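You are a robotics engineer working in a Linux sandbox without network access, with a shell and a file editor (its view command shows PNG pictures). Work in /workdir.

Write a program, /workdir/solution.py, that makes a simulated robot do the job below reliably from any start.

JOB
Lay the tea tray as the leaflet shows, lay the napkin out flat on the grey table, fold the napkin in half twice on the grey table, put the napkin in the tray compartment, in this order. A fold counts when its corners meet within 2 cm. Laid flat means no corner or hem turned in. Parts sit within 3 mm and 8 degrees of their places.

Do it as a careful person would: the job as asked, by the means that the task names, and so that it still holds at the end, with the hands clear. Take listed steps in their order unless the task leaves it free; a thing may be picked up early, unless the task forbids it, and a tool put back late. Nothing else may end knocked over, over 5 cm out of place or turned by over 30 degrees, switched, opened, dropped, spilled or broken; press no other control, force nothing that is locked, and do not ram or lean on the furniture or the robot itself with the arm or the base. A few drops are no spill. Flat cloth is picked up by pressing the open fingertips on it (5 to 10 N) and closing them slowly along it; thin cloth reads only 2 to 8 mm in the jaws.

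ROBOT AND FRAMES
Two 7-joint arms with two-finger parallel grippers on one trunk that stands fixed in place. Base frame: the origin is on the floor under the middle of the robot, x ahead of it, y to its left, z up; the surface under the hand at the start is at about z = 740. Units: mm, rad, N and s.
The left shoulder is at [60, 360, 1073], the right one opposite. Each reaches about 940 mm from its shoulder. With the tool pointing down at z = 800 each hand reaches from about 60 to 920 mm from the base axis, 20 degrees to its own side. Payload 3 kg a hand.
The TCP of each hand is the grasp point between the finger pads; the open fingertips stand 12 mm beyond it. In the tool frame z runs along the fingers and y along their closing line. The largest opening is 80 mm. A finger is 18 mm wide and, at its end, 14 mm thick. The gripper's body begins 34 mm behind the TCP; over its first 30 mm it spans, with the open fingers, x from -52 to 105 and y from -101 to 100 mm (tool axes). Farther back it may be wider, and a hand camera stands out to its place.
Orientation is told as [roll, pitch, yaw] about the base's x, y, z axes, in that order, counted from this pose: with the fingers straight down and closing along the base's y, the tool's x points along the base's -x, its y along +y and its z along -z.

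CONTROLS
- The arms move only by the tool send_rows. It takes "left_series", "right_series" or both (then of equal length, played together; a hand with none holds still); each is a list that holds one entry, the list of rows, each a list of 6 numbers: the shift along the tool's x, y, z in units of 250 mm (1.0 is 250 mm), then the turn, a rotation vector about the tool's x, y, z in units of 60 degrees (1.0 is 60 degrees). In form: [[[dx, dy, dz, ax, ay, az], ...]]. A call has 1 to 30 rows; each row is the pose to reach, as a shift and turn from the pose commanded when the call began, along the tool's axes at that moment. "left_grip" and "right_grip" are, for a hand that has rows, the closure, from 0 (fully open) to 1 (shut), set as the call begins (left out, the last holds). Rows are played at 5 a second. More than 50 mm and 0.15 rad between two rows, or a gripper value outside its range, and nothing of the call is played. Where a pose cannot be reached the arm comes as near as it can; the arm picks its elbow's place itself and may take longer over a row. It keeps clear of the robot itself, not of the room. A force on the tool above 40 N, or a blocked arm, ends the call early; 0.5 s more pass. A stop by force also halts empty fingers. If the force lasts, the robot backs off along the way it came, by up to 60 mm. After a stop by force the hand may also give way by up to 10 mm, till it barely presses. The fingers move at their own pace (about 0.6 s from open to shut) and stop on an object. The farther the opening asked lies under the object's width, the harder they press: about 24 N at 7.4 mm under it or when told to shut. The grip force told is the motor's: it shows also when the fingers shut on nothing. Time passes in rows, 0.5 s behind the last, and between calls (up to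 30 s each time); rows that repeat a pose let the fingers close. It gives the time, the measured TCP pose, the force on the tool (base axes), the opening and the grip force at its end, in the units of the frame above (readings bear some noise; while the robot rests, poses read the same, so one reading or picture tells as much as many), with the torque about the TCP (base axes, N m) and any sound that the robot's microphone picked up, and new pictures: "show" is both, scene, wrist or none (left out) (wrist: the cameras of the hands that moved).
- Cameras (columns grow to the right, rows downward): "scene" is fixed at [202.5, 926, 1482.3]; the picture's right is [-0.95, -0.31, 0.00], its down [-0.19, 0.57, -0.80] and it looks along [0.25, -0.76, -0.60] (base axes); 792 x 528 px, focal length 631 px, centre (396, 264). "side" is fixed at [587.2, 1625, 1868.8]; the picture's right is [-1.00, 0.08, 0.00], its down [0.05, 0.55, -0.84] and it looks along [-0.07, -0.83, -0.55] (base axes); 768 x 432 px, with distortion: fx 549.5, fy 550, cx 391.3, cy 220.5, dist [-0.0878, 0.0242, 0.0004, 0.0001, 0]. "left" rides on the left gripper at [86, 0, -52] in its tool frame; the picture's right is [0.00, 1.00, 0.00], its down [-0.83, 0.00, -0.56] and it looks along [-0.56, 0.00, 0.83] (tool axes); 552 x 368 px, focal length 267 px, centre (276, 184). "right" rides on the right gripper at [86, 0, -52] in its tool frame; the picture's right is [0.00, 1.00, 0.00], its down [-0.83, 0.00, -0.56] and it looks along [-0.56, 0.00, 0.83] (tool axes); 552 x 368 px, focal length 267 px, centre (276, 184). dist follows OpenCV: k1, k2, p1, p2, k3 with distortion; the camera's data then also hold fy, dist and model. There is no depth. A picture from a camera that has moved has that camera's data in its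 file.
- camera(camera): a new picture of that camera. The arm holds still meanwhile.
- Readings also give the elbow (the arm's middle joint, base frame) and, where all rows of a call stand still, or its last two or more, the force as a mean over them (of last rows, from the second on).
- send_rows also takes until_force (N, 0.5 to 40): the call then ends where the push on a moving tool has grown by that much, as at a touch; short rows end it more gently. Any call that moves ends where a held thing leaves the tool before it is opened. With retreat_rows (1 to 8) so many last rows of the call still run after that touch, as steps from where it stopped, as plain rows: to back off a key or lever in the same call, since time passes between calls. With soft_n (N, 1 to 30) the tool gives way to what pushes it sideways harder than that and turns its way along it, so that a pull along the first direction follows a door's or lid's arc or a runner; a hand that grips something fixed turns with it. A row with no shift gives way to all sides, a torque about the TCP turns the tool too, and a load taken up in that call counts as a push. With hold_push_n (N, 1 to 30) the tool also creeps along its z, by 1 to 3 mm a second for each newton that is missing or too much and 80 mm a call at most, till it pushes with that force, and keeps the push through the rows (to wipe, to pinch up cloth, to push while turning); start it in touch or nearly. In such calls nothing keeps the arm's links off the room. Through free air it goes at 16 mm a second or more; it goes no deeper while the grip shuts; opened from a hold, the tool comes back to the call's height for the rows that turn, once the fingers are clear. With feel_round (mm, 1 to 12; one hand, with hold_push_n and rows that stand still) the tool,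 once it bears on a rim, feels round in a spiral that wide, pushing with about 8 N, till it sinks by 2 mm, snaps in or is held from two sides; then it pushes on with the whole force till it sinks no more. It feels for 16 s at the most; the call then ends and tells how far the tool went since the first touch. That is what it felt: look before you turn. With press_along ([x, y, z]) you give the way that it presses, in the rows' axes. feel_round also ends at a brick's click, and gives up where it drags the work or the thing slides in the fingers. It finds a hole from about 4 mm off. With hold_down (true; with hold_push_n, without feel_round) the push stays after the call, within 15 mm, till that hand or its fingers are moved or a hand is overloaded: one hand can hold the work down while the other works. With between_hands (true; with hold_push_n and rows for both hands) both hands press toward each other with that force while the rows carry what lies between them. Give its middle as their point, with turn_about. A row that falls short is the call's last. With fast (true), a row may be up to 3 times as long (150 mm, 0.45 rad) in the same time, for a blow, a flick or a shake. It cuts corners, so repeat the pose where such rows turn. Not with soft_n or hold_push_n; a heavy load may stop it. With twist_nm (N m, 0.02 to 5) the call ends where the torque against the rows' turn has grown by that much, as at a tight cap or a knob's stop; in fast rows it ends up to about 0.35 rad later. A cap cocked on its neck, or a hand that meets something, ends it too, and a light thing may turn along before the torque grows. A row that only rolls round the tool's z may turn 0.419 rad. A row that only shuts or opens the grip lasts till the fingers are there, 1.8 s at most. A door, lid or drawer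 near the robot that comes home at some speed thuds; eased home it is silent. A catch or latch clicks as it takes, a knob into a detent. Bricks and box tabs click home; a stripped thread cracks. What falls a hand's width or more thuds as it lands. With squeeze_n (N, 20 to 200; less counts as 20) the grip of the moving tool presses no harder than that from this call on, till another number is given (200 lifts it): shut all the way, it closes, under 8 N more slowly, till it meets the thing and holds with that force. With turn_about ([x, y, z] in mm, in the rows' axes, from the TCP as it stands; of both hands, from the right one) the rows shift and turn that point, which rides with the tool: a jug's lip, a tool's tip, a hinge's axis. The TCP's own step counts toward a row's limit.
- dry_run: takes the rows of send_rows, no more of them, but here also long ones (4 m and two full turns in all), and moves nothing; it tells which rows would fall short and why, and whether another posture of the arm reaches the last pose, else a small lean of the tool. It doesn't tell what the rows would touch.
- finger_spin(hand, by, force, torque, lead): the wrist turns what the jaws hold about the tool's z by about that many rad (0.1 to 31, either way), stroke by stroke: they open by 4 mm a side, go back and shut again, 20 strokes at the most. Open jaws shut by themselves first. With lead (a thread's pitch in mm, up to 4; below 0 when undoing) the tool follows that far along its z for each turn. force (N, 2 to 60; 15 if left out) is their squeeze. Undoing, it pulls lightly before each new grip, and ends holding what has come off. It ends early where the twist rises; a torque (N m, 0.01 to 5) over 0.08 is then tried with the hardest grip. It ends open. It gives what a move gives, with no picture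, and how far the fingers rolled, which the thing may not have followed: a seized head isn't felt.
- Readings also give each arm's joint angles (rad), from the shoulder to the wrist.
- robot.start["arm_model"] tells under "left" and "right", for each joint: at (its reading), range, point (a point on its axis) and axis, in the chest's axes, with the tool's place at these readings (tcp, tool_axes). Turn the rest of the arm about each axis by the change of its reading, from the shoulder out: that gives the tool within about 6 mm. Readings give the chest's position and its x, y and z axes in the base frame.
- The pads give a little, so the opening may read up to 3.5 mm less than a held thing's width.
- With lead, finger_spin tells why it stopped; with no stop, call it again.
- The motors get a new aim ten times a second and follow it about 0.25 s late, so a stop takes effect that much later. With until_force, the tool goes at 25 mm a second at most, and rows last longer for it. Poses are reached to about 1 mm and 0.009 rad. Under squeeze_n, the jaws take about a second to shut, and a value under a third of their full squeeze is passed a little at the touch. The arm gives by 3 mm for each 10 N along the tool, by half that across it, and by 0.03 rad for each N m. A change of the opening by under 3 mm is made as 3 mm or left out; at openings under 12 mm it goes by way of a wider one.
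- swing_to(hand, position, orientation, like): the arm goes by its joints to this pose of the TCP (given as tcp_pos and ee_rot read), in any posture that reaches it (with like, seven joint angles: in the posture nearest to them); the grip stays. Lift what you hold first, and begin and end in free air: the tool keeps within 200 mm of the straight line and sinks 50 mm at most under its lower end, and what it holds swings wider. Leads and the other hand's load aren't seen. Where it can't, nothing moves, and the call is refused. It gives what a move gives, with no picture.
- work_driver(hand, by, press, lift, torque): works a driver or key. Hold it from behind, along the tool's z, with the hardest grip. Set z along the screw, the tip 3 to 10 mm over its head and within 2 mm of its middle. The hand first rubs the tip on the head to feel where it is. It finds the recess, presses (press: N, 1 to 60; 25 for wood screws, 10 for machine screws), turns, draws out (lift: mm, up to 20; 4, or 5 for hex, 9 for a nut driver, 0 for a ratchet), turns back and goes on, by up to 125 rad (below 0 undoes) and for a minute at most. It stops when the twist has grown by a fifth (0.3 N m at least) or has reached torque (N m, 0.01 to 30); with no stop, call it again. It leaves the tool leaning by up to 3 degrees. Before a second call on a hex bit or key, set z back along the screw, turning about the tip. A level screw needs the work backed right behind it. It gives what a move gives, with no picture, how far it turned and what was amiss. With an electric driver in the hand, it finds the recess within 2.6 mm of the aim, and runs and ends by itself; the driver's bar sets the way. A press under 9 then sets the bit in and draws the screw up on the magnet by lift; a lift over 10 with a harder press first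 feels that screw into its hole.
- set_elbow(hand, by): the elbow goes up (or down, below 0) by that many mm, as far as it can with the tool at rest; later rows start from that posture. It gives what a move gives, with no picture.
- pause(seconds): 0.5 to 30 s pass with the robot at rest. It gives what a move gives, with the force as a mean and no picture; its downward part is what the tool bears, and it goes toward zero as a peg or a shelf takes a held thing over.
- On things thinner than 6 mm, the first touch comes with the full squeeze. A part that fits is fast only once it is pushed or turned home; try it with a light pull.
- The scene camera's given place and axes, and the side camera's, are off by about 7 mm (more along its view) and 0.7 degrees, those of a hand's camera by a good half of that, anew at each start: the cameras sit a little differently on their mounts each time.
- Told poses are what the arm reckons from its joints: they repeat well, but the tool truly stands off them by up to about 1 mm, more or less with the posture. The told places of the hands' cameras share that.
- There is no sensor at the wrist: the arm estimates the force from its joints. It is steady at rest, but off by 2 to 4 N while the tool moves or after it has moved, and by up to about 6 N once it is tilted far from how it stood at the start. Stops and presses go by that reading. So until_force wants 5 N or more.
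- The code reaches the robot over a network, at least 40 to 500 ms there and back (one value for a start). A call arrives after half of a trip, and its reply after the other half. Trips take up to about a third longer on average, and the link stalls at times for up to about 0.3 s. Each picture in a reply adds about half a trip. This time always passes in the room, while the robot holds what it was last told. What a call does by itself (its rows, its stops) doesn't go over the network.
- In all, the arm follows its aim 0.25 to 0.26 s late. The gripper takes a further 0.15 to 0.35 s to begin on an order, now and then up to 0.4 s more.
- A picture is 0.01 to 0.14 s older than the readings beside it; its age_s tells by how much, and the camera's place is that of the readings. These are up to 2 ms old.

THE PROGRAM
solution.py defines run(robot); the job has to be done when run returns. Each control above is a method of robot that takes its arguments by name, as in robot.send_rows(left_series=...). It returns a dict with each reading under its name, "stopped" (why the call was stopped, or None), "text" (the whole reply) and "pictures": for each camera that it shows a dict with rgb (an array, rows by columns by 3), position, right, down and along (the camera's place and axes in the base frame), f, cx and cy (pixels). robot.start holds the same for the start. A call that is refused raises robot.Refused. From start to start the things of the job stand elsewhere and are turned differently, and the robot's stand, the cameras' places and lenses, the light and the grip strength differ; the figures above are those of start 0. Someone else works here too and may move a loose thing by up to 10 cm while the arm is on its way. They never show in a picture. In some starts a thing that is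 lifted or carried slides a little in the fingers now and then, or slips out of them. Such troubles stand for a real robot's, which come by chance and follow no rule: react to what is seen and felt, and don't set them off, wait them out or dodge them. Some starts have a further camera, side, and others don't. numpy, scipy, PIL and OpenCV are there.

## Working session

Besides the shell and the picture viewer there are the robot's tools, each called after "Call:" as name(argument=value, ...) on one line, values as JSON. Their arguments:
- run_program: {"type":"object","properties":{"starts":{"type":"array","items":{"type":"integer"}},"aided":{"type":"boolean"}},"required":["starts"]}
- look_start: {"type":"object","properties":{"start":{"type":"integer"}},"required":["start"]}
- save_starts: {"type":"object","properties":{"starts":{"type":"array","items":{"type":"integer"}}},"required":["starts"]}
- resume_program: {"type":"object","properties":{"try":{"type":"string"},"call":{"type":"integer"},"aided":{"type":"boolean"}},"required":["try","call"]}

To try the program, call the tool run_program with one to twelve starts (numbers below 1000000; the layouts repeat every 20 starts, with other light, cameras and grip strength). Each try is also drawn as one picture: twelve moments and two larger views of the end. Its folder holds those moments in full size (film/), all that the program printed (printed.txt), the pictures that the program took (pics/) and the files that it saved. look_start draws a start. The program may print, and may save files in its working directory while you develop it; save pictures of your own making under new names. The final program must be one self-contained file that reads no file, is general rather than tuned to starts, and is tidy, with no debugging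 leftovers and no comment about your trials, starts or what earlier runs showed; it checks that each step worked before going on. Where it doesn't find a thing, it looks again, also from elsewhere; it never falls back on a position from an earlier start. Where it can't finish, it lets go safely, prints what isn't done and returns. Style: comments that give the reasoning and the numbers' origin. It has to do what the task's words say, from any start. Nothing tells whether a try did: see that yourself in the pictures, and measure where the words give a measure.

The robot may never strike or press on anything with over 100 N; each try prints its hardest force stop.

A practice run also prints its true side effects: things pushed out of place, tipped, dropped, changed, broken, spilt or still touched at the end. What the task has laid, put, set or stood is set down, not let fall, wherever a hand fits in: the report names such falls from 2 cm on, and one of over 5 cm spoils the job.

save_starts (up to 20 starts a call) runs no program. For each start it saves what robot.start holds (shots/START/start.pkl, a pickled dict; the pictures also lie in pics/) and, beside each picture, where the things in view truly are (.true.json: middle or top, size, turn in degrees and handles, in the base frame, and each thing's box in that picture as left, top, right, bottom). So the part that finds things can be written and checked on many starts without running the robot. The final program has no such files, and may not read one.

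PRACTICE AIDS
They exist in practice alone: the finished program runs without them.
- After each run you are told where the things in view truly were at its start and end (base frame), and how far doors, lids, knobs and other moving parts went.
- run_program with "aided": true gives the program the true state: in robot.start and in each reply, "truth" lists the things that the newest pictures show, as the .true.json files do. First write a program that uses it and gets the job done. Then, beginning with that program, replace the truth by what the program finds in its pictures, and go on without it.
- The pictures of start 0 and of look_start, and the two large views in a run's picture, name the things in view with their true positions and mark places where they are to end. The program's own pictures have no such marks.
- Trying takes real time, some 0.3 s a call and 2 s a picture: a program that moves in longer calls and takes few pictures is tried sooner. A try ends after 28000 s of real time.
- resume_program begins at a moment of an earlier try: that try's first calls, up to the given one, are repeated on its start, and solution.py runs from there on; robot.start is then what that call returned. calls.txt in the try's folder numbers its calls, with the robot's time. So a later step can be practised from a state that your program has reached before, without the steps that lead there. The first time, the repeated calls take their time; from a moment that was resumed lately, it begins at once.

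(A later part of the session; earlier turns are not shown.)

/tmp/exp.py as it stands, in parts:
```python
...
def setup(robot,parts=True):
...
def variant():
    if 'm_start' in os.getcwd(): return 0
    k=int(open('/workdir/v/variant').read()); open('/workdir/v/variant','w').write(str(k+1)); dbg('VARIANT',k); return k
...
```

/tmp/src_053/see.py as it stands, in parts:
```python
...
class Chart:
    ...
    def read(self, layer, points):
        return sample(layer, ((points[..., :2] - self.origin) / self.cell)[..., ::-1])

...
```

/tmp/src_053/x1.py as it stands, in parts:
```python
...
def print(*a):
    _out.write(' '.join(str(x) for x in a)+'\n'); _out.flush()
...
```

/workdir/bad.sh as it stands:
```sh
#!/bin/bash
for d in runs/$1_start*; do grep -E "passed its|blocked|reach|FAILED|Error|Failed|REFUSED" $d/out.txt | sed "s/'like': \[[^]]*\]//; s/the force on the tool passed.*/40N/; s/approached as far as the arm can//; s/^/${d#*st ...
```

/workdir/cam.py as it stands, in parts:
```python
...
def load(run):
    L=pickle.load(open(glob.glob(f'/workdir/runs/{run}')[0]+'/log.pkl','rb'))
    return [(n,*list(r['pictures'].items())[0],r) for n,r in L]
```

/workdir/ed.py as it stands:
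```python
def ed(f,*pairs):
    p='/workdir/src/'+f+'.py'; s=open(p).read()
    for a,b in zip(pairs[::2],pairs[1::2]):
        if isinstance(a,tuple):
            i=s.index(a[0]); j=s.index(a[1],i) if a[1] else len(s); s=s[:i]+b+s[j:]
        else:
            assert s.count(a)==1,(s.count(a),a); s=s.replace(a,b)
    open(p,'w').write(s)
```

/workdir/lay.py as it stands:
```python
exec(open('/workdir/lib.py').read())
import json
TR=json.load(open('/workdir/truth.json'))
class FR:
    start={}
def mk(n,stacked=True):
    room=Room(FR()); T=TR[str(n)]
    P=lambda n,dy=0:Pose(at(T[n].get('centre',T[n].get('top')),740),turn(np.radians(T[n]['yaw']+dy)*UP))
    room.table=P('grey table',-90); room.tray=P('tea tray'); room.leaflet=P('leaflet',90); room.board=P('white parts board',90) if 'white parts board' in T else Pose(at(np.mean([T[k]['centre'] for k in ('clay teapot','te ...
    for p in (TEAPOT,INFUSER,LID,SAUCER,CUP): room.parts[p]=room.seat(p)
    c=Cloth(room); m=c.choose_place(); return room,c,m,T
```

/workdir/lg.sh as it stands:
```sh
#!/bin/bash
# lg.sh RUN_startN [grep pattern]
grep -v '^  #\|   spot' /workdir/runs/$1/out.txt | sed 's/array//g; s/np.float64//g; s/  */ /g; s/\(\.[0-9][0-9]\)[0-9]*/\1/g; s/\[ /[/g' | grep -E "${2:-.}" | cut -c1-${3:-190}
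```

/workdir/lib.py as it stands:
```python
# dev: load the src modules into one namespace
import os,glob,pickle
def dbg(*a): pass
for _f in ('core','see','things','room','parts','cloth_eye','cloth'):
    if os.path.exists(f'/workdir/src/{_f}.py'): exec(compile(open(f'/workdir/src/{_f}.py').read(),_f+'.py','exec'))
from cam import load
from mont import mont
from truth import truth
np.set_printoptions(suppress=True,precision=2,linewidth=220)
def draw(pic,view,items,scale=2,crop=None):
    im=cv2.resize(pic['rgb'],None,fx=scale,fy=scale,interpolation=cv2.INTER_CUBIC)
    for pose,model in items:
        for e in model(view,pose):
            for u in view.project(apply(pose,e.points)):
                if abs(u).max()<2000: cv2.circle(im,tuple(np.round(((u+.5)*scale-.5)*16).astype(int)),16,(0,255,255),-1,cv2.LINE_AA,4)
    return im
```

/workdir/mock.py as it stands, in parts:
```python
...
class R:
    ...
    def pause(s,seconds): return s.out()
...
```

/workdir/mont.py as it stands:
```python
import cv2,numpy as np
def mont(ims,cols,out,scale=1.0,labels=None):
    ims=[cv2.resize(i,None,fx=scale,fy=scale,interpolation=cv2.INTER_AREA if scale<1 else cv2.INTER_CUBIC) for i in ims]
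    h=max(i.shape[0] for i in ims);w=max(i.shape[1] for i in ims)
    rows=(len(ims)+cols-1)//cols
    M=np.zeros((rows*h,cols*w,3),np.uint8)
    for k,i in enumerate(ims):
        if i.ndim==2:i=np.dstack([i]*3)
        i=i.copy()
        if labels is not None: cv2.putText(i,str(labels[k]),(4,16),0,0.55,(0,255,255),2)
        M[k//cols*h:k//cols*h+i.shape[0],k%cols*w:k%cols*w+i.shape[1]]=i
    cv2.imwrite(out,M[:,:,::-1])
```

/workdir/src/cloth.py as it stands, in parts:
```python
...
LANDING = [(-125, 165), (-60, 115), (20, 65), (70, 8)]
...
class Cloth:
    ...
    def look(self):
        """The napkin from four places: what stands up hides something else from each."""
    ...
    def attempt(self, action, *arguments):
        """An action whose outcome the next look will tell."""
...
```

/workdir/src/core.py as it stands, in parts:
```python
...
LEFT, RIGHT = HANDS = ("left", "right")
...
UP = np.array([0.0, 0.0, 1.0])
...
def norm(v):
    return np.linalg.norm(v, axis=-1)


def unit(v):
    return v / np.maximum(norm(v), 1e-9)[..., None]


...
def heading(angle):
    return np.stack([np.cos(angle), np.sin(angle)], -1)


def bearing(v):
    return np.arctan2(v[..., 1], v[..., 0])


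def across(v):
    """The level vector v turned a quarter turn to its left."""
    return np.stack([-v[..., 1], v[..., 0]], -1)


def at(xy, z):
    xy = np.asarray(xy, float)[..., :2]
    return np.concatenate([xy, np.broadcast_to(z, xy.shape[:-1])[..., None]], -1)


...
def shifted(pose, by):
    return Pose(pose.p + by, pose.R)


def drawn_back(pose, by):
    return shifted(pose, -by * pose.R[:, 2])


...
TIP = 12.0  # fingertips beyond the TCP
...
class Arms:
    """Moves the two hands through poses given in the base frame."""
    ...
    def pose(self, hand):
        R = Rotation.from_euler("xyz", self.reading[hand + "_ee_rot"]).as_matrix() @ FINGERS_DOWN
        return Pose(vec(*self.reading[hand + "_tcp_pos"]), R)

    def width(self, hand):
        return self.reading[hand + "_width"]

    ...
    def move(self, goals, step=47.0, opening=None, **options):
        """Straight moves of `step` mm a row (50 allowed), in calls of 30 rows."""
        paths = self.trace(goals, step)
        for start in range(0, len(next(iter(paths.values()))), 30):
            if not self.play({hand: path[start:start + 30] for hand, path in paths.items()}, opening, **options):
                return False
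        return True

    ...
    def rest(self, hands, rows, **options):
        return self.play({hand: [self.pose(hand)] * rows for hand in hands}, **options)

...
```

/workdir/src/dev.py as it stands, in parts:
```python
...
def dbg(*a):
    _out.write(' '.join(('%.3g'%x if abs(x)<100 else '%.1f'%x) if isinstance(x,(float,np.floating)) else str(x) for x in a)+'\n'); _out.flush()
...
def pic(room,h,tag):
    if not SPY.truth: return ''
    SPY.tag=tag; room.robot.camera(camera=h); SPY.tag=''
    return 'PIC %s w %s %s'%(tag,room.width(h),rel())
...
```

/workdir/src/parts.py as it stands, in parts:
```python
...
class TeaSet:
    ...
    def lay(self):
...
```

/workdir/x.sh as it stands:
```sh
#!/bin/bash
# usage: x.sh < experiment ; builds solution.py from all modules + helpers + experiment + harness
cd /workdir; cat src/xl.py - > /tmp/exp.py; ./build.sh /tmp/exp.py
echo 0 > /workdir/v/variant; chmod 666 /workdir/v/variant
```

Call:
run_program(starts=[2,4,13,17,34,38,22,24], aided=true)

```text
start 2: the program ran to its end; ended at 548 s after 311 calls; force stops 0; side effects: none; picture: runs/061_start2/film.png
truly, at the start (base frame, mm): tea tray middle [515.0, -254.0, 752.0], turned 79.0 degrees; clay teapot middle [615.0, 443.0, 779.0], turned 145.0 degrees; tea infuser middle [436.0, 505.0, 773.0], turned -90.0 degrees; teapot lid middle [485.0, 409.0, 763.0], turned -137.0 degrees; cup saucer middle [383.0, 351.0, 756.0], turned -161.0 degrees; tea cup middle [361.0, 426.0, 769.0], turned -144.0 degrees; napkin middle [503.0, 99.0, 762.0], its own corners [[417.0, 90.0, 741.0], [461.0, 169.0, 741.0], [540.0, 165.0, 741.0], [539.0, -22.0, 741.0]], 25% lying open; grey table top [635.0, 58.0, 740.0], turned 90.0 degrees; tray compartment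 top [569.0, -265.0, 748.0], turned 79.0 degrees; leaflet middle [841.0, 131.0, 873.0], turned -86.0 degrees; white parts board middle [483.0, 425.0, 744.0], turned -76.0 degrees
truly, at the end (base frame, mm): tea tray middle [515.0, -254.0, 752.0], turned 79.0 degrees; clay teapot middle [615.0, 443.0, 779.0], turned 145.0 degrees; tea infuser middle [436.0, 505.0, 773.0], turned -90.0 degrees; teapot lid middle [485.0, 409.0, 763.0], turned -137.0 degrees; cup saucer middle [383.0, 351.0, 756.0], turned -161.0 degrees; tea cup middle [361.0, 426.0, 769.0], turned -144.0 degrees; napkin middle [548.0, -284.0, 758.0], its own corners [[470.0, -323.0, 749.0], [472.0, -328.0, 749.0], [475.0, -332.0, 749.0], [481.0, -325.0, 753.0]], 21% lying open; grey table top [635.0, 58.0, 740.0], turned 90.0 degrees; tray compartment top [569.0, -265.0, 748.0], turned 79.0 degrees; white parts board middle [483.0, 425.0, 744.0], turned -76.0 degrees

start 4: the program ran to its end; ended at 573 s after 285 calls; force stops 0; side effects: none; picture: runs/061_start4/film.png
truly, at the start (base frame, mm): tea tray middle [487.0, -267.0, 752.0], turned -155.0 degrees; clay teapot middle [574.0, 445.0, 779.0], turned -70.0 degrees; tea infuser middle [434.0, 510.0, 773.0], turned -89.0 degrees; teapot lid middle [435.0, 426.0, 763.0], turned -89.0 degrees; cup saucer middle [319.0, 388.0, 756.0], turned 29.0 degrees; tea cup middle [351.0, 514.0, 769.0], turned -89.0 degrees; napkin middle [508.0, 66.0, 761.0], its own corners [[414.0, 42.0, 741.0], [453.0, 141.0, 741.0], [524.0, 125.0, 743.0], [541.0, -47.0, 741.0]], 28% lying open; grey table top [585.0, 58.0, 740.0], turned 90.0 degrees; tray compartment top [464.0, -217.0, 748.0], turned -155.0 degrees; leaflet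 middle [809.0, 93.0, 873.0], turned -90.0 degrees
truly, at the end (base frame, mm): tea tray middle [487.0, -267.0, 752.0], turned -155.0 degrees; clay teapot middle [574.0, 445.0, 779.0], turned -70.0 degrees; tea infuser middle [434.0, 510.0, 773.0], turned -89.0 degrees; teapot lid middle [435.0, 426.0, 763.0], turned -89.0 degrees; cup saucer middle [319.0, 388.0, 756.0], turned 29.0 degrees; tea cup middle [351.0, 514.0, 769.0], turned -89.0 degrees; napkin middle [456.0, -223.0, 752.0], its own corners [[425.0, -317.0, 754.0], [401.0, -297.0, 749.0], [431.0, -326.0, 749.0], [420.0, -319.0, 757.0]], 27% lying open; grey table top [585.0, 58.0, 740.0], turned 90.0 degrees; tray compartment top [464.0, -217.0, 748.0], turned -155.0 degrees; white parts board middle [449.0, 469.0, 744.0], turned -89.0 degrees

start 13: the program ran to its end; ended at 395 s after 193 calls; force stops 0; side effects: none; picture: runs/061_start13/film.png
truly, at the start (base frame, mm): tea tray middle [512.0, -479.0, 752.0], turned 5.0 degrees; clay teapot middle [593.0, 273.0, 776.0], turned 35.0 degrees; tea infuser middle [342.0, 188.0, 773.0], turned 162.0 degrees; teapot lid middle [436.0, 341.0, 761.0], turned -153.0 degrees; cup saucer middle [319.0, 268.0, 756.0], turned -97.0 degrees; tea cup middle [321.0, 371.0, 763.0], turned -172.0 degrees; napkin middle [526.0, -53.0, 757.0], its own corners [[439.0, -66.0, 741.0], [486.0, 32.0, 741.0], [578.0, 22.0, 747.0], [536.0, -169.0, 741.0]], 26% lying open; grey table top [585.0, -92.0, 740.0], turned 90.0 degrees; tray compartment top [516.0, -534.0, 748.0], turned 5.0 degrees; leaflet middle [770.0, -33.0, 873.0], turned -93.0 degrees; white parts board middle [435.0, 242.0, 744.0], turned -95.0 degrees
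truly, at the end (base frame, mm): tea tray middle [512.0, -479.0, 752.0], turned 5.0 degrees; clay teapot middle [593.0, 273.0, 776.0], turned 35.0 degrees; tea infuser middle [342.0, 188.0, 773.0], turned 162.0 degrees; teapot lid middle [436.0, 341.0, 761.0], turned -153.0 degrees; cup saucer middle [319.0, 268.0, 756.0], turned -97.0 degrees; tea cup middle [321.0, 371.0, 763.0], turned -172.0 degrees; napkin middle [506.0, -542.0, 754.0], its own corners [[429.0, -609.0, 754.0], [433.0, -615.0, 750.0], [439.0, -623.0, 749.0], [437.0, -613.0, 753.0]], 25% lying open; tray compartment top [516.0, -534.0, 748.0], turned 5.0 degrees; white parts board middle [435.0, 242.0, 744.0], turned -95.0 degrees

start 17: the program ran to its end; ended at 350 s after 187 calls; force stops 0; side effects: none; picture: runs/061_start17/film.png
truly, at the start (base frame, mm): tea tray middle [471.0, -337.0, 752.0], turned -73.0 degrees; clay teapot middle [577.0, 449.0, 779.0], turned 123.0 degrees; tea infuser middle [450.0, 445.0, 773.0], turned 44.0 degrees; teapot lid middle [533.0, 282.0, 763.0], turned 82.0 degrees; cup saucer middle [298.0, 273.0, 748.0], turned 162.0 degrees; tea cup middle [340.0, 421.0, 769.0], turned -66.0 degrees; napkin middle [511.0, 36.0, 759.0], its own corners [[425.0, 22.0, 741.0], [467.0, 114.0, 741.0], [571.0, 110.0, 741.0], [547.0, -93.0, 741.0]], 25% lying open; grey table top [585.0, 8.0, 740.0], turned 90.0 degrees; tray compartment top [419.0, -353.0, 748.0], turned -73.0 degrees; leaflet middle [752.0, 77.0, 873.0], turned -86.0 degrees; white parts board middle [470.0, 365.0, 744.0], turned -86.0 degrees
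truly, at the end (base frame, mm): tea tray middle [471.0, -337.0, 752.0], turned -73.0 degrees; clay teapot middle [577.0, 449.0, 779.0], turned 123.0 degrees; tea infuser middle [450.0, 445.0, 773.0], turned 44.0 degrees; teapot lid middle [533.0, 282.0, 763.0], turned 82.0 degrees; cup saucer middle [298.0, 273.0, 748.0], turned 162.0 degrees; tea cup middle [340.0, 421.0, 769.0], turned -66.0 degrees; napkin middle [417.0, -383.0, 757.0], its own corners [[371.0, -452.0, 752.0], [375.0, -452.0, 749.0], [376.0, -456.0, 749.0], [384.0, -459.0, 752.0]], 22% lying open; grey table top [585.0, 8.0, 740.0], turned 90.0 degrees; tray compartment top [419.0, -353.0, 748.0], turned -73.0 degrees; white parts board middle [470.0, 365.0, 744.0], turned -86.0 degrees

start 34: the program ran to its end; ended at 552 s after 289 calls; force stops 0; side effects: none; picture: runs/061_start34/film.png
truly, at the start (base frame, mm): tea tray middle [461.0, -254.0, 752.0], turned -140.0 degrees; clay teapot middle [557.0, 378.0, 776.0], turned 45.0 degrees; tea infuser middle [435.0, 451.0, 773.0], turned -4.0 degrees; teapot lid middle [304.0, 462.0, 763.0], turned -14.0 degrees; cup saucer middle [357.0, 383.0, 756.0], turned 85.0 degrees; tea cup middle [306.0, 591.0, 762.0], turned 98.0 degrees; napkin middle [465.0, 148.0, 761.0], its own corners [[376.0, 139.0, 741.0], [393.0, 242.0, 741.0], [484.0, 214.0, 741.0], [492.0, 15.0, 741.0]], 28% lying open; grey table top [585.0, 108.0, 740.0], turned 90.0 degrees; tray compartment top [426.0, -212.0, 748.0], turned -140.0 degrees; leaflet middle [822.0, 89.0, 873.0], turned -90.0 degrees; white parts board middle [437.0, 476.0, 744.0], turned -86.0 degrees
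truly, at the end (base frame, mm): tea tray middle [461.0, -254.0, 752.0], turned -140.0 degrees; clay teapot middle [557.0, 378.0, 776.0], turned 45.0 degrees; tea infuser middle [435.0, 451.0, 773.0], turned -4.0 degrees; teapot lid middle [304.0, 462.0, 763.0], turned -14.0 degrees; cup saucer middle [357.0, 383.0, 756.0], turned 85.0 degrees; tea cup middle [306.0, 591.0, 762.0], turned 98.0 degrees; napkin middle [452.0, -211.0, 754.0], its own corners [[553.0, -193.0, 749.0], [547.0, -219.0, 760.0], [538.0, -232.0, 760.0], [499.0, -197.0, 749.0]], 24% lying open; grey table top [585.0, 108.0, 740.0], turned 90.0 degrees; tray compartment top [426.0, -212.0, 748.0], turned -140.0 degrees; white parts board middle [437.0, 476.0, 744.0], turned -86.0 degrees
truly, parts that move: pizza box left lid wing turns from 90 (shut) to 0 (open) degrees: 0 at the start, 0 to 0 on the way, 0 at the end; pizza box left back ear turns from 90 (shut) to 0 (open) degrees: 0 at the start, 0 to 0 on the way, 0 at the end; pizza box lid turns from 90 (shut) to 0 (open) degrees: 0 at the start, 0 to 0 on the way, 0 at the end; pizza box left side turns from 90 (shut) to 0 (open) degrees: 0 at the start, 0 to 0 on the way, 0 at the end; pizza box left front ear turns from 90 (shut) to 0 (open) degrees: 0 at the start, 0 to 0 on the way, 0 at the end

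start 38: the program ran to its end; ended at 1083 s after 584 calls; force stops 1, the hardest at 40 N; side effects: none; picture: runs/061_start38/film.png
truly, at the start (base frame, mm): tea tray middle [530.0, -303.0, 752.0], turned 163.0 degrees; clay teapot middle [626.0, 449.0, 779.0], turned -149.0 degrees; tea infuser middle [468.0, 487.0, 773.0], turned -1.0 degrees; teapot lid middle [492.0, 337.0, 763.0], turned 88.0 degrees; cup saucer middle [415.0, 356.0, 756.0], turned -87.0 degrees; tea cup middle [337.0, 418.0, 763.0], turned -44.0 degrees; napkin middle [519.0, 101.0, 761.0], its own corners [[427.0, 98.0, 741.0], [463.0, 197.0, 741.0], [544.0, 165.0, 741.0], [595.0, -29.0, 741.0]], 28% lying open; grey table top [635.0, 58.0, 740.0], turned 90.0 degrees; tray compartment top [546.0, -250.0, 748.0], turned 163.0 degrees; white parts board middle [510.0, 406.0, 744.0], turned -87.0 degrees; leaflet middle [842.0, 113.0, 873.0], turned -84.0 degrees
truly, at the end (base frame, mm): tea tray middle [530.0, -303.0, 752.0], turned 163.0 degrees; clay teapot middle [626.0, 449.0, 779.0], turned -149.0 degrees; tea infuser middle [468.0, 487.0, 773.0], turned -1.0 degrees; teapot lid middle [492.0, 337.0, 763.0], turned 88.0 degrees; cup saucer middle [415.0, 356.0, 756.0], turned -87.0 degrees; tea cup middle [337.0, 418.0, 763.0], turned -44.0 degrees; napkin middle [546.0, 76.0, 742.0], its own corners [[381.0, -84.0, 741.0], [395.0, 239.0, 741.0], [703.0, 163.0, 741.0], [703.0, -82.0, 741.0]], 91% lying open; grey table top [635.0, 58.0, 740.0], turned 90.0 degrees; tray compartment top [546.0, -250.0, 748.0], turned 163.0 degrees; leaflet middle [842.0, 113.0, 873.0], turned -84.0 degrees; white parts board middle [510.0, 406.0, 744.0], turned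 -87.0 degrees
"the napkin does not lie flat")
<run_path>.Failed: the napkin does not lie flat

start 22: the program ran to its end; ended at 659 s after 391 calls; force stops 0; side effects: none; picture: runs/061_start22/film.png
truly, at the start (base frame, mm): tea tray middle [515.0, -254.0, 752.0], turned 79.0 degrees; clay teapot middle [615.0, 443.0, 779.0], turned 145.0 degrees; tea infuser middle [436.0, 505.0, 773.0], turned -90.0 degrees; teapot lid middle [485.0, 409.0, 763.0], turned -137.0 degrees; cup saucer middle [383.0, 351.0, 756.0], turned -161.0 degrees; tea cup middle [361.0, 426.0, 769.0], turned -144.0 degrees; napkin middle [503.0, 99.0, 762.0], its own corners [[417.0, 90.0, 741.0], [461.0, 169.0, 741.0], [540.0, 165.0, 741.0], [539.0, -22.0, 741.0]], 25% lying open; grey table top [635.0, 58.0, 740.0], turned 90.0 degrees; tray compartment top [569.0, -265.0, 748.0], turned 79.0 degrees; leaflet middle [841.0, 131.0, 873.0], turned -86.0 degrees; white parts board middle [483.0, 425.0, 744.0], turned -76.0 degrees
truly, at the end (base frame, mm): tea tray middle [515.0, -254.0, 752.0], turned 79.0 degrees; clay teapot middle [615.0, 443.0, 779.0], turned 145.0 degrees; tea infuser middle [436.0, 505.0, 773.0], turned -90.0 degrees; teapot lid middle [485.0, 409.0, 763.0], turned -137.0 degrees; cup saucer middle [383.0, 351.0, 756.0], turned -161.0 degrees; tea cup middle [361.0, 426.0, 769.0], turned -144.0 degrees; napkin middle [544.0, -293.0, 757.0], its own corners [[469.0, -329.0, 751.0], [494.0, -326.0, 749.0], [557.0, -378.0, 755.0], [481.0, -335.0, 758.0]], 23% lying open; grey table top [635.0, 58.0, 740.0], turned 90.0 degrees; tray compartment top [569.0, -265.0, 748.0], turned 79.0 degrees; white parts board middle [483.0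, 425.0, 744.0], turned -76.0 degrees

start 24: the program ran to its end; ended at 366 s after 181 calls; force stops 0; side effects: none; picture: runs/061_start24/film.png
truly, at the start (base frame, mm): tea tray middle [487.0, -267.0, 752.0], turned -155.0 degrees; clay teapot middle [574.0, 445.0, 779.0], turned -70.0 degrees; tea infuser middle [434.0, 510.0, 773.0], turned -89.0 degrees; teapot lid middle [435.0, 426.0, 763.0], turned -89.0 degrees; cup saucer middle [319.0, 388.0, 756.0], turned 29.0 degrees; tea cup middle [351.0, 514.0, 769.0], turned -89.0 degrees; napkin middle [508.0, 66.0, 761.0], its own corners [[414.0, 42.0, 741.0], [453.0, 141.0, 741.0], [524.0, 125.0, 743.0], [541.0, -47.0, 741.0]], 28% lying open; grey table top [585.0, 58.0, 740.0], turned 90.0 degrees; tray compartment top [464.0, -217.0, 748.0], turned -155.0 degrees; leaflet middle [809.0, 93.0, 873.0], turned -90.0 degrees
truly, at the end (base frame, mm): tea tray middle [487.0, -267.0, 752.0], turned -155.0 degrees; clay teapot middle [574.0, 445.0, 779.0], turned -70.0 degrees; tea infuser middle [434.0, 510.0, 773.0], turned -89.0 degrees; teapot lid middle [435.0, 426.0, 763.0], turned -89.0 degrees; cup saucer middle [319.0, 388.0, 756.0], turned 29.0 degrees; tea cup middle [351.0, 514.0, 769.0], turned -89.0 degrees; napkin middle [455.0, -229.0, 755.0], its own corners [[413.0, -321.0, 750.0], [429.0, -320.0, 750.0], [435.0, -330.0, 749.0], [426.0, -328.0, 750.0]], 25% lying open; grey table top [585.0, 58.0, 740.0], turned 90.0 degrees; tray compartment top [464.0, -217.0, 748.0], turned -155.0 degrees; white parts board middle [449.0, 469.0, 744.0], turned -89.0 degrees
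truly, parts that move: pizza box left lid wing turns from 90 (shut) to 0 (open) degrees: 0 at the start, 0 to 0 on the way, 0 at the end; pizza box left back ear turns from 90 (shut) to 0 (open) degrees: 0 at the start, 0 to 0 on the way, 0 at the end; pizza box left front ear turns from 90 (shut) to 0 (open) degrees: 0 at the start, 0 to 0 on the way, 0 at the end; pizza box lid turns from 90 (shut) to 0 (open) degrees: 0 at the start, 0 to 0 on the way, 0 at the end
```

```bash
cd /workdir; cat > rel.sh <<'E'
#!/bin/bash
for d in runs/$1_start*; do r=${d#runs/}; echo "== $r looks $(grep -c ^SEE $d/out.txt)"; ./lg.sh $r '^REL|SHUT|^FOLD|^STOW|Error|Failed|FAILED' 200 | sed 's/ open.*//; s/[(),]//g; s/ off \[[^]]*\]//; s/ lat .*//' | tr -d "'" | tr '\n' ' ' | sed 's/FOLD/\nF/g; s/STOW/\nS/g' | sed '/^$/d'; echo; done
E
./rel.sh 061; ./bad.sh 061 150 | uniq | head
```

```text
== 061_start13 looks 9
F 1 lean [0.0 0.0] twist -1.1 0 0 len 299 lead -179.0 SHUT [r l] w [1.8 4.9] draw [-21 -20 13 17] REL1 [5 -2] [9 2] 
F 2 lean [0.28 0.13] twist 0 0 0 len 139 lead 28.4 SHUT [l r] w [4.1 3.1] draw [36 -29 -38 40] REL back [9 1 -8 -3] side [7 2 -8 -1] max 23 top 765 
S -0.47 bite [65.4 64.3 66.1 64.1] [-23.3 -14.3 -0.5 -9.2] SHUT [r] w [4.7] draw [-39 -40 -39 -40] REL back [1 -1 -3 3] side [-8 -1 9 1] max 18 top 769 
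== 061_start17 looks 9
F 1 lean [0.0 0.13] twist -1.1 0 0 len 299 lead 179.8 SHUT [r l] w [1.8 1.8] draw [-22 -22 31 15] REL1 [4 -9] [-4 -9] 
F 2 lean [0.13 0.13] twist 0 0 0 len 138 lead 28.7 SHUT [l r] w [2.8 6.4] draw [36 -32 -33 40] REL back [12 -3 -6 -3] side [0 9 -2 -7] max 18 top 763 
S -0.11 bite [67.1 50.2 54.7 60.2] [0.6 2.4 12.8 15. ] SHUT [r] w [4.0] draw [-47 -39 -39 -41] REL back [0 2 -1 0] side [-6 -3 0 9] max 15 top 787 
== 061_start2 looks 16
F 1 lean [0.13 0.0] twist -1.1 0 0 len 304 lead -177.3 SHUT [r l] w [1.9 4.2] draw [-22 -22 15 17] REL1 [0 -4] [6 3] 
F 2 lean [0.13 0.13] twist 0 0 0 len 140 lead 29.5 SHUT [l r] w [2.7 7.6] draw [38 -33 -34 38] REL back [6 3 -2 -7] side [4 2 -5 -2] max 15 top 761 
S -0.71 bite [65.7 64.7 66.5 60.9] [-12.9 -9. -0.3 1.4] SHUT [r] w [3.8] draw [-40 -40 -41 -41] REL back [-1 -3 -2 7] side [-6 -1 4 2] max 12 top 799 
== 061_start22 looks 19
F 1 lean [0.13 0.0] twist -1.1 0 0 len 299 lead 177.5 SHUT [r l] w [2.0 6.7] draw [-19 -19 16 12] REL1 [6 -4] [1 -5] 
F 2 lean [0.13 0.13] twist 0 0 0 len 137 lead 24.7 SHUT [l r] w [4.5 7.7] draw [37 -30 -34 39] REL back [11 -5 -8 2] side [4 8 -7 -4] max 23 top 761 
S -0.54 bite [74.3 58.9 66.9 72. ] [-0.5 6.7 20.3 11.7] SHUT [r] w [6.1] draw [-37 -41 -37 -39] REL back [-19 4 27 -12] side [-28 -17 62 -17] max 101 top 793 
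== 061_start24 looks 8
F 1 lean [0.13 0.0] twist -1.1 0 0 len 297 lead 178.3 SHUT [r l] w [2.0 2.0] draw [-17 -22 16 16] REL1 [8 -1] [10 -3] 
F 2 lean [0.13 0.13] twist 0 0 0 len 138 lead 26.2 SHUT [l r] w [5.1 3.7] draw [32 -32 -37 40] REL back [17 -7 -14 5] side [8 5 -7 -6] max 34 top 771 
S 0.00 bite [71.4 55.9 59.6 72.1] [-20.2 -1.4 11.7 -1.9] SHUT [r] w [5.4] draw [-40 -40 -35 -40] REL back [-1 6 -2 -3] side [-13 1 10 1] max 24 top 779 
== 061_start34 looks 13
FAILED the hands cannot get at the fold 
F 1 lean [0.28 0.13] twist -1.1 35 70 len 300 lead -179.9 SHUT [r l] w [5.8 6.0] draw [-23 -19 17 17] REL1 [4 2] [16 6] 
F 2 lean [0.28 0.13] twist 0 0 0 len 135 lead -153.3 SHUT [r l] w [7.9 4.1] draw [-37 33 33 -38] REL back [10 1 -9 -2] side [-6 -7 10 3] max 25 top 765 
S 0.26 bite [73.6 66.2 72.2 71.6] [25. 19. -0.1 10.3] SHUT [l] w [3.6] draw [-36 -35 -38 -37] REL back [-17 -13 -6 36] side [19 -8 -21 10] max 54 top 787 
== 061_start38 looks 30
 raise Failed"the napkin does not lie flat" <run_path>.Failed: the napkin does not lie flat 
== 061_start4 looks 14
F 1 lean [0.13 0.13] twist -1.1 0 0 len 297 lead -179.9 SHUT [r l] w [1.8 1.8] draw [-21 -21 16 16] REL1 [3 0] [16 -3] 
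F 2 lean [0.13 0.13] twist 0 0 0 len 138 lead 28.2 SHUT [l r] w [3.2 6.8] draw [37 -28 -36 37] REL back [-4 16 -10 -2] side [-3 17 -11 -3] max 37 top 763 
S -0.03 bite [67.3 67.6 68.4 68.6] [-9.6 -36.8 0.2 -10.2] SHUT [r] w [5.8] draw [-40 -34 -41 -39] REL back [0 10 -7 -4] side [6 -23 15 2] max 42 top 765 
34:FAILED the hands cannot get at the fold
38:  #479 send_rows {'hold_push_n': 6}  L[595.6,227.0,754.1][0.0,-0.01,-1.57] w0.0 F[-2.3,1.0,1.2] R[590.4,-88.0,752.2][0.0,0.0,1.57] w0.0 F[-0.5,1.6,
38:    raise Failed("the napkin does not lie flat")
38:<run_path>.Failed: the napkin does not lie flat
```

```bash
cd /workdir; cat > hang.py <<'E'
exec(open('/workdir/lay.py').read())
import sys,glob
np.set_printoptions(linewidth=200)
for d in sorted(glob.glob('/workdir/runs/%s_start*'%sys.argv[1])):
    L=pickle.load(open(d+'/log.pkl','rb')); k=0
    for n,r in L:
        tag=n.split(' ',1)[1]
        if tag.startswith(('hang','down')) and max(r['state']['left_width'],r['state']['right_width'])<15:
            t=[t for t in r['truth'] if t['name']=='napkin']
            if not t: continue
            c=np.array(t[0]['own_corners']); a=Arms(FR()); a.reading=r['state']
            l,rr=(drawn_back(a.pose(h),-TIP).p for h in HANDS); u=unit(l-rr); m=(l+rr)/2; e=c-m; s=e@u; p=e-s[:,None]*u; w=np.cross(UP,u)
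            print(d[-2:],tag,'len',norm(p).round().astype(int),'out',(p@w).round().astype(int),'along',s.round().astype(int),'w',a.width(LEFT),a.width(RIGHT))
E
python3 hang.py 061; python3 crop.py 6 220 061_24:top5@0,hang@0,top6@0,shut@2,hang@1,top7@0 061_4:top10@0,hang@0,top11@0,shut@2,hang@1,top12@0 061_22:top15@0,hang@0,top16@0,shut@3,hang@1,top17@0
```

```text
13 hang len [152 148 149 150] out [ 1 -2 -3 -9] along [-164  159  162 -160] w 1.8 1.8
13 hang len [132 135 134 116] out [ 19  -7 -15  23] along [-60 -63 -78 -74] w 3.8 2.9
17 hang len [151 144 133 149] out [14  3  4 -7] along [-158  157  174 -150] w 1.8 1.8
17 hang len [137 131 136 119] out [ 13  -7 -13  17] along [-64 -53 -64 -72] w 2.6 6.0
t2 hang len [153 144 150 149] out [  8 -12 -27 -11] along [-162  156  151 -158] w 1.9 1.9
t2 hang len [135 133 125 119] out [ -1 -19 -28   5] along [-64 -66 -79 -74] w 2.7 3.0
22 hang len [150 145 151 152] out [  5 -19 -28 -11] along [-163  154  160 -161] w 2.0 2.0
22 hang len [139 130 132 124] out [  5 -20 -23  13] along [-71 -63 -75 -81] w 2.8 7.5
24 hang len [152 148 150 152] out [ 2  0 -7 -6] along [-157  162  166 -159] w 2.0 2.0
24 hang len [135 126 130 119] out [  9 -32 -41   8] along [-61 -71 -77 -75] w 4.8 3.4
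34 hang len [160 162 167 162] out [ 2 16 18 -4] along [-138  160  159 -139] w 1.7 1.7
34 hang len [142 128 120 133] out [  9  -4 -16   9] along [-73 -67 -84 -80] w 2.4 4.8
t4 hang len [153 149 152 149] out [  7  16   0 -12] along [-162  158  163 -163] w 1.8 1.8
t4 hang len [125 149 134 124] out [12  0 -9 14] along [-75 -58 -77 -76] w 3.2 6.5
```

View /workdir/v/a.jpg

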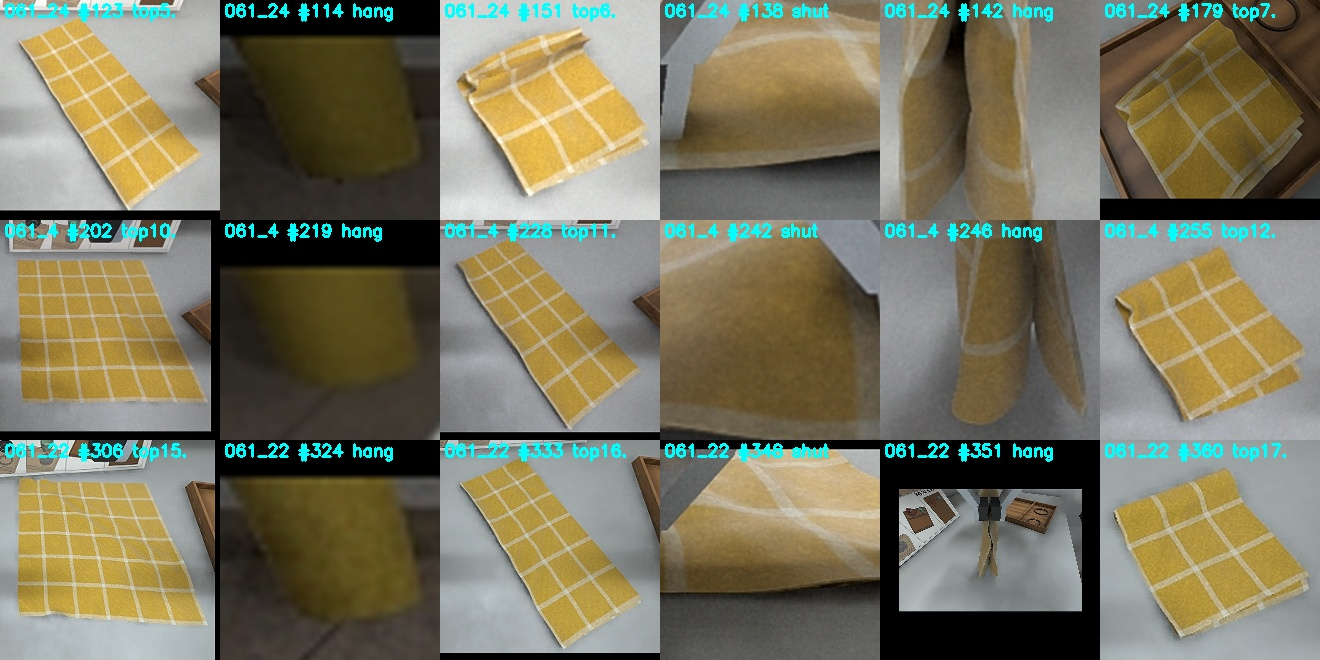

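```bash
cd /workdir; grep -E '^  #(11[0-9]|13[4-9]|14[0-6]) ' runs/061_start24/out.txt | cut -c1-150 | sed -n '3,8p;17,21p'; cat > /tmp/e5.py <<'E'
def run(robot):
    room,c=setup(robot,True); v=variant()
    P={h:room.pose(h) for h in HANDS}; lead=across(unit((P[RIGHT].p-P[LEFT].p)[:2])); SPY.lead=lead
    def go(pts,step=20,**k): room.move({h:[shifted(P[h],at(a*lead,z-165)) for a,z in pts] for h in HANDS},step=step,**k)
    A=[(-125,165),(-60,115),(20,65),(70,8)]
    B=[(-170,165),(-170,140),(-90,112),(-20,90),(55,55),(100,8)]
    C=[(-170,165),(-170,140),(-60,118),(30,100),(80,55),(100,8)]
    D=[(-170,165),(-170,140),(-120,95),(-20,75),(60,55),(100,8)]
    for name,path,step in [[('B',B,20),('A',A,20),('B',B,20),('C',C,20),('D',D,20),('Bfast',B,48),('Bslow',B,8),('A',A,20)]][v]:
        go(path[:1]); robot.pause(seconds=1); dbg('  ',pic(room,LEFT,'hang'))
        go(path[1:],step); dbg(name,pic(room,LEFT,'down'))
        go([(path[-1][0],165)])
E
./x.sh < /tmp/e5.py; python3 mock.py 061_24 142
```

```text
  #112 send_rows   L[531.6,259.3,767.4][-0.0,0.0,-1.6] w2.0 F[-1.3,-1.3,-0.3] R[523.2,-38.9,767.6][0.0,-0.13,1.54] w2.0 F[-0.2,0.0,-0.1] t220.7   rt28
  #113 send_rows   L[532.8,258.8,918.7][-0.0,0.0,-1.6] w2.0 F[0.8,0.6,-2.1] R[525.6,-38.7,920.5][0.0,-0.13,1.55] w2.0 F[0.2,-1.2,-0.3] t223.2   rt292 
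  #114 camera {'camera': 'right'}    rt294 
  #115 send_rows   L[612.8,242.0,762.2][0.0,0.0,-2.7] w2.0 F[0.1,-0.3,0.7] R[343.0,114.7,762.4][-0.0,-0.13,0.45] w2.0 F[0.8,0.1,3.1] t230.1   rt315 
  #116 send_rows {'right_grip': 0.625, 'left_grip': 0.625}  L[613.0,242.3,761.3][0.0,0.0,-2.7] w29.9 F[0.09,0.1,0.36] R[342.9,114.6,762.3][-0.0,-0.13,
  #117 send_rows   L[612.6,242.1,852.6][0.0,0.0,-2.7] w29.9 F[-1.2,0.1,-0.3] R[342.4,114.2,852.4][-0.0,-0.13,0.45] w29.9 F[0.2,-1.7,1.2] t234.4   rt32
  #140 send_rows   L[475.0,178.6,767.4][-0.0,-0.13,-1.11] w4.8 F[-0.2,-2.6,-1.2] R[536.3,51.9,765.7][0.0,-0.13,2.03] w3.4 F[0.1,1.9,0.2] t278.0   rt40
  #141 send_rows   L[477.4,179.0,919.1][-0.0,-0.13,-1.12] w4.8 F[0.3,-1.4,-2.1] R[538.8,53.2,919.7][0.01,-0.13,2.03] w3.4 F[0.5,-0.7,0.8] t280.5   rt4
  #142 camera {'camera': 'left'}    rt419 
  #143 send_rows   L[540.3,209.5,763.4][0.0,-0.13,-1.12] w4.8 F[-0.3,-2.6,-0.5] R[603.2,83.5,764.1][-0.0,-0.13,2.03] w3.4 F[-1.5,1.7,0.9] t286.4   rt4
  #144 send_rows {'left_grip': 0.625, 'right_grip': 0.625}  L[539.6,210.1,763.2][0.0,-0.13,-1.11] w29.9 F[-0.5,-1.52,-0.42] R[602.8,83.6,763.3][-0.0,-
2002 solution.py
calls 33 time 3 ok
```

Call:
resume_program(try="061_start24", call=141, aided=true)

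```text
start 24: the program ran to its end; ended at 394 s after 49 calls; force stops 0; side effects: te napkin is still touched; picture: runs/062_start24/film.png
truly, at the start (base frame, mm): tea tray middle [487.0, -267.0, 752.0], turned -155.0 degrees; clay teapot middle [574.0, 445.0, 779.0], turned -70.0 degrees; tea infuser middle [434.0, 510.0, 773.0], turned -89.0 degrees; teapot lid middle [435.0, 426.0, 763.0], turned -89.0 degrees; cup saucer middle [319.0, 388.0, 756.0], turned 29.0 degrees; tea cup middle [351.0, 514.0, 769.0], turned -89.0 degrees; napkin middle [508.0, 66.0, 761.0], its own corners [[414.0, 42.0, 741.0], [453.0, 141.0, 741.0], [524.0, 125.0, 743.0], [541.0, -47.0, 741.0]], 28% lying open; grey table top [585.0, 58.0, 740.0], turned 90.0 degrees; tray compartment top [464.0, -217.0, 748.0], turned -155.0 degrees; leaflet middle [809.0, 93.0, 873.0], turned -90.0 degrees
truly, at the end (base frame, mm): tea tray middle [487.0, -267.0, 752.0], turned -155.0 degrees; clay teapot middle [574.0, 445.0, 779.0], turned -70.0 degrees; tea infuser middle [434.0, 510.0, 773.0], turned -89.0 degrees; teapot lid middle [435.0, 426.0, 763.0], turned -89.0 degrees; cup saucer middle [319.0, 388.0, 756.0], turned 29.0 degrees; tea cup middle [351.0, 514.0, 769.0], turned -89.0 degrees; napkin middle [572.0, 150.0, 852.0], its own corners [[598.0, 91.0, 772.0], [610.0, 81.0, 775.0], [614.0, 80.0, 775.0], [603.0, 75.0, 788.0]], 6% lying open; grey table top [585.0, 58.0, 740.0], turned 90.0 degrees; tray compartment top [464.0, -217.0, 748.0], turned -155.0 degrees; leaflet middle [809.0, 93.0, 873.0], turned -90.0 degrees; white parts board middle [449.0, 469.0, 744.0], turned -89.0 degrees
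truly, parts that move: pizza box left lid wing turns from 90 (shut) to 0 (open) degrees: 0 at the start, 0 to 0 on the way, 0 at the end; pizza box left back ear turns from 90 (shut) to 0 (open) degrees: 0 at the start, 0 to 0 on the way, 0 at the end; pizza box left front ear turns from 90 (shut) to 0 (open) degrees: 0 at the start, 0 to 0 on the way, 0 at the end; pizza box lid turns from 90 (shut) to 0 (open) degrees: 0 at the start, 0 to 0 on the way, 0 at the end
```

```bash
cd /workdir; ./lg.sh 062_start24 'REL|Err' | sed 's/ top.*//; s/PIC//; s/REL//'
```

```text
  hang w 4.8  back [23, -16, -26, 20] side [10, 1, -6, -4] max 53
B  down w 4.8  back [17, -8, -12, 3] side [10, 7, -13, -4] max 37
  hang w 4.8  back [10, 3, -19, 6] side [10, 9, -13, -6] max 38
A  down w 4.8  back [16, -7, -11, 3] side [8, 5, -8, -6] max 31
  hang w 4.8  back [10, 3, -19, 6] side [9, 9, -11, -7] max 36
B  down w 4.8  back [15, -7, -10, 2] side [9, 3, -7, -5] max 29
  hang w 4.8  back [10, 4, -19, 5] side [8, 10, -10, -8] max 35
C  down w 4.8  back [13, -5, -8, -1] side [12, 1, -11, -3] max 31
  hang w 4.8  back [6, 0, -14, 8] side [10, 2, -6, -7] max 26
D  down w 4.8  back [10, 2, -8, -4] side [10, 3, -9, -4] max 27
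  hang w 4.8  back [5, 0, -11, 6] side [12, 0, -7, -5] max 25
Bfast  down w 4.8  back [9, 3, -5, -6] side [12, 0, -8, -4] max 25
  hang w 4.8  back [4, -1, -9, 6] side [12, -2, -6, -5] max 24
Bslow  down w 4.8  back [9, 3, -6, -6] side [13, -1, -8, -4] max 26
  hang w 4.8  back [5, 0, -11, 6] side [13, -1, -6, -5] max 25
A  down w 4.8  back [10, 2, -7, -5] side [12, -1, -8, -3] max 27
```

```bash
cd /workdir; cat > /tmp/p.py <<'E'
from ed import ed
ed('cloth',
'''        self.room.rest(paths, 2, opening=30)

    def stow''','''        dbg(pic(self.room, LEFT, 'down'))
        self.room.rest(paths, 2, opening=30)
        dbg(pic(self.room, LEFT, 'open'))
        # The rear fingers lay the standing crease over and press it flat, which evens the halves.
        sweep = [at(share * (opening * 0.64 + 8) * self.leads[number], height - LANDING[-1][1]) for share, height in ((0.6, 11), (0.85, 4), (1, -1), (1, -1))]
        self.room.move({hand: [shifted(path[-1], step) for step in sweep] for hand, path in paths.items()}, step=5)
        dbg(pic(self.room, LEFT, 'iron'))

    def stow''',
"LANDING = [(-125, 165), (-60, 115), (20, 65), (70, 8)]","LANDING = [(-140, 165), (-80, 105), (40, 55), (70, 15)]",
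"([longest, longest + 2], 4, 80, [0])","([longest, longest + 2], 0, 80, [0])",
"+ ahead * heading(bearing(lead) + twist), height) for ahead, height in LANDING]","+ (ahead * 1.35 if number == 2 else ahead) * heading(bearing(lead) + twist), height) for ahead, height in LANDING]")
E
python3 /tmp/p.py; cat > /tmp/e6.py <<'E'
def run(robot):
    room,c=setup(robot,True)
    sheet=c.look()
    for n in (1,2): c.attempt(c.fold,sheet,n); sheet=c.look()
E
./x.sh < /tmp/e6.py; for n in 2 4 13 17 22 24 34; do echo -n "$n: "; grep -B12 -m1 -E '^FOLD|^FAILED the hands' runs/061_start$n/out.txt | grep -E '^SEE|^STATE' | cut -c1-32 | tr '\n' ' '; echo; done; python3 mock.py 061_24 90
cat > rr.sh <<'E'
#!/bin/bash
for a in "$@"; do for d in runs/${a}_start*; do echo == ${d#runs/}; ./lg.sh ${d#runs/} 'REL|Err|SHUT|FAIL' | sed 's/ open 0.*//; s/PIC //; s/REL1\? //; s/ off \[[^]]*\]//; s/ lat .*//; s/,//g' | tr -d "'" | tr '\n' '|' | sed 's/|SHUT/\nSHUT/g'; echo; done; done
E
chmod +x rr.sh
```

```text
2000 solution.py
2: SEE 12 call 230 spread 1.07 [([7 STATE skew 7.31 astray 22 
4: SEE 10 call 206 spread 1.05 [([6 STATE skew 3.25 astray 7.98 
13: SEE 5 call 112 spread 1.04 [([63 STATE skew 4.15 astray 10.3 
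17: SEE 5 call 108 spread 1.04 [([62 STATE skew 7.39 astray 7.6 
22: SEE 15 call 310 spread 1.03 [([7 STATE skew 9.01 astray 25.4 
24: SEE 4 call 101 spread 1.04 [([69 STATE skew 0.633 astray 13 
34: SEE 8 call 199 spread 1.05 [([69 STATE skew 3.24 astray 8.38 
~~~^^^^^^^^^^^^^
IndexError: index -71 is out of bounds for axis 0 with size 54

calls 21 time 5 Traceback (most recent call last):
  File "/workdir/solution.py", line 1964, in run
    try: _run(SPY)
         ~~~~^^^^^
  File "/workdir/solution.py", line 1918, in run
    for n in (1,2): c.attempt(c.fold,sheet,n); sheet=c.look()
                    ~~~~~~~~~^^^^^^^^^^^^^^^^
  File "/workdir/solution.py", line 1607, in attempt
    action(*arguments)
    ~~~~~~^^^^^^^^^^^^
  File "/workdir/solution.py", line 1827, in fold
    for spot in line[[a, -1 - b]]]
                ~~~~^^^^^^^^^^^^^
IndexError: index -71 is out of bounds for axis 0 with size 54
```

Call:
resume_program(try="061_start24", call=101, aided=true)

```text
start 24: the program ran to its end; ended at 335 s after 69 calls; force stops 0; side effects: none; picture: runs/063_start24/film.png
truly, at the start (base frame, mm): tea tray middle [487.0, -267.0, 752.0], turned -155.0 degrees; clay teapot middle [574.0, 445.0, 779.0], turned -70.0 degrees; tea infuser middle [434.0, 510.0, 773.0], turned -89.0 degrees; teapot lid middle [435.0, 426.0, 763.0], turned -89.0 degrees; cup saucer middle [319.0, 388.0, 756.0], turned 29.0 degrees; tea cup middle [351.0, 514.0, 769.0], turned -89.0 degrees; napkin middle [508.0, 66.0, 761.0], its own corners [[414.0, 42.0, 741.0], [453.0, 141.0, 741.0], [524.0, 125.0, 743.0], [541.0, -47.0, 741.0]], 28% lying open; grey table top [585.0, 58.0, 740.0], turned 90.0 degrees; tray compartment top [464.0, -217.0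, 748.0], turned -155.0 degrees; leaflet middle [809.0, 93.0, 873.0], turned -90.0 degrees
truly, at the end (base frame, mm): tea tray middle [487.0, -267.0, 752.0], turned -155.0 degrees; clay teapot middle [574.0, 445.0, 779.0], turned -70.0 degrees; tea infuser middle [434.0, 510.0, 773.0], turned -89.0 degrees; teapot lid middle [435.0, 426.0, 763.0], turned -89.0 degrees; cup saucer middle [319.0, 388.0, 756.0], turned 29.0 degrees; tea cup middle [351.0, 514.0, 769.0], turned -89.0 degrees; napkin middle [571.0, 150.0, 744.0], its own corners [[524.0, 48.0, 741.0], [520.0, 60.0, 741.0], [528.0, 54.0, 741.0], [541.0, 46.0, 744.0]], 25% lying open; grey table top [585.0, 58.0, 740.0], turned 90.0 degrees; tray compartment top [464.0, -217.0, 748.0], turned -155.0 degrees; leaflet middle [838.0, 97.0, 873.0], turned -94.0 degrees; white parts board middle [449.0, 469.0, 744.0], turned -89.0 degrees
truly, parts that move: pizza box left lid wing turns from 90 (shut) to 0 (open) degrees: 0 at the start, 0 to 0 on the way, 0 at the end; pizza box left back ear turns from 90 (shut) to 0 (open) degrees: 0 at the start, 0 to 0 on the way, 0 at the end; pizza box left front ear turns from 90 (shut) to 0 (open) degrees: 0 at the start, 0 to 0 on the way, 0 at the end; pizza box lid turns from 90 (shut) to 0 (open) degrees: 0 at the start, 0 to 0 on the way, 0 at the end
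```

Call:
resume_program(try="061_start13", call=112, aided=true)

```text
start 13: the program ran to its end; ended at 353 s after 69 calls; force stops 0; side effects: none; picture: runs/064_start13/film.png
truly, at the start (base frame, mm): tea tray middle [512.0, -479.0, 752.0], turned 5.0 degrees; clay teapot middle [593.0, 273.0, 776.0], turned 35.0 degrees; tea infuser middle [342.0, 188.0, 773.0], turned 162.0 degrees; teapot lid middle [436.0, 341.0, 761.0], turned -153.0 degrees; cup saucer middle [319.0, 268.0, 756.0], turned -97.0 degrees; tea cup middle [321.0, 371.0, 763.0], turned -172.0 degrees; napkin middle [526.0, -53.0, 757.0], its own corners [[439.0, -66.0, 741.0], [486.0, 32.0, 741.0], [578.0, 22.0, 747.0], [536.0, -169.0, 741.0]], 26% lying open; grey table top [585.0, -92.0, 740.0], turned 90.0 degrees; tray compartment top [516.0, -534.0, 748.0], turned 5.0 degrees; leaflet middle [770.0, -33.0, 873.0], turned -93.0 degrees; white parts board middle [435.0, 242.0, 744.0], turned -95.0 degrees
truly, at the end (base frame, mm): tea tray middle [512.0, -479.0, 752.0], turned 5.0 degrees; clay teapot middle [593.0, 277.0, 776.0], turned 32.0 degrees; tea infuser middle [342.0, 190.0, 773.0], turned 164.0 degrees; teapot lid middle [433.0, 346.0, 761.0], turned -154.0 degrees; cup saucer middle [317.0, 269.0, 756.0], turned -96.0 degrees; tea cup middle [321.0, 371.0, 763.0], turned -172.0 degrees; napkin middle [404.0, -70.0, 743.0], its own corners [[520.0, -85.0, 741.0], [503.0, -103.0, 744.0], [503.0, -106.0, 751.0], [506.0, -104.0, 741.0]], 27% lying open; grey table top [585.0, -92.0, 740.0], turned 90.0 degrees; tray compartment top [516.0, -534.0, 748.0], turned 5.0 degrees; leaflet middle [770.0, -33.0, 873.0], turned -93.0 degrees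; white parts board middle [434.0, 246.0, 744.0], turned -94.0 degrees
```

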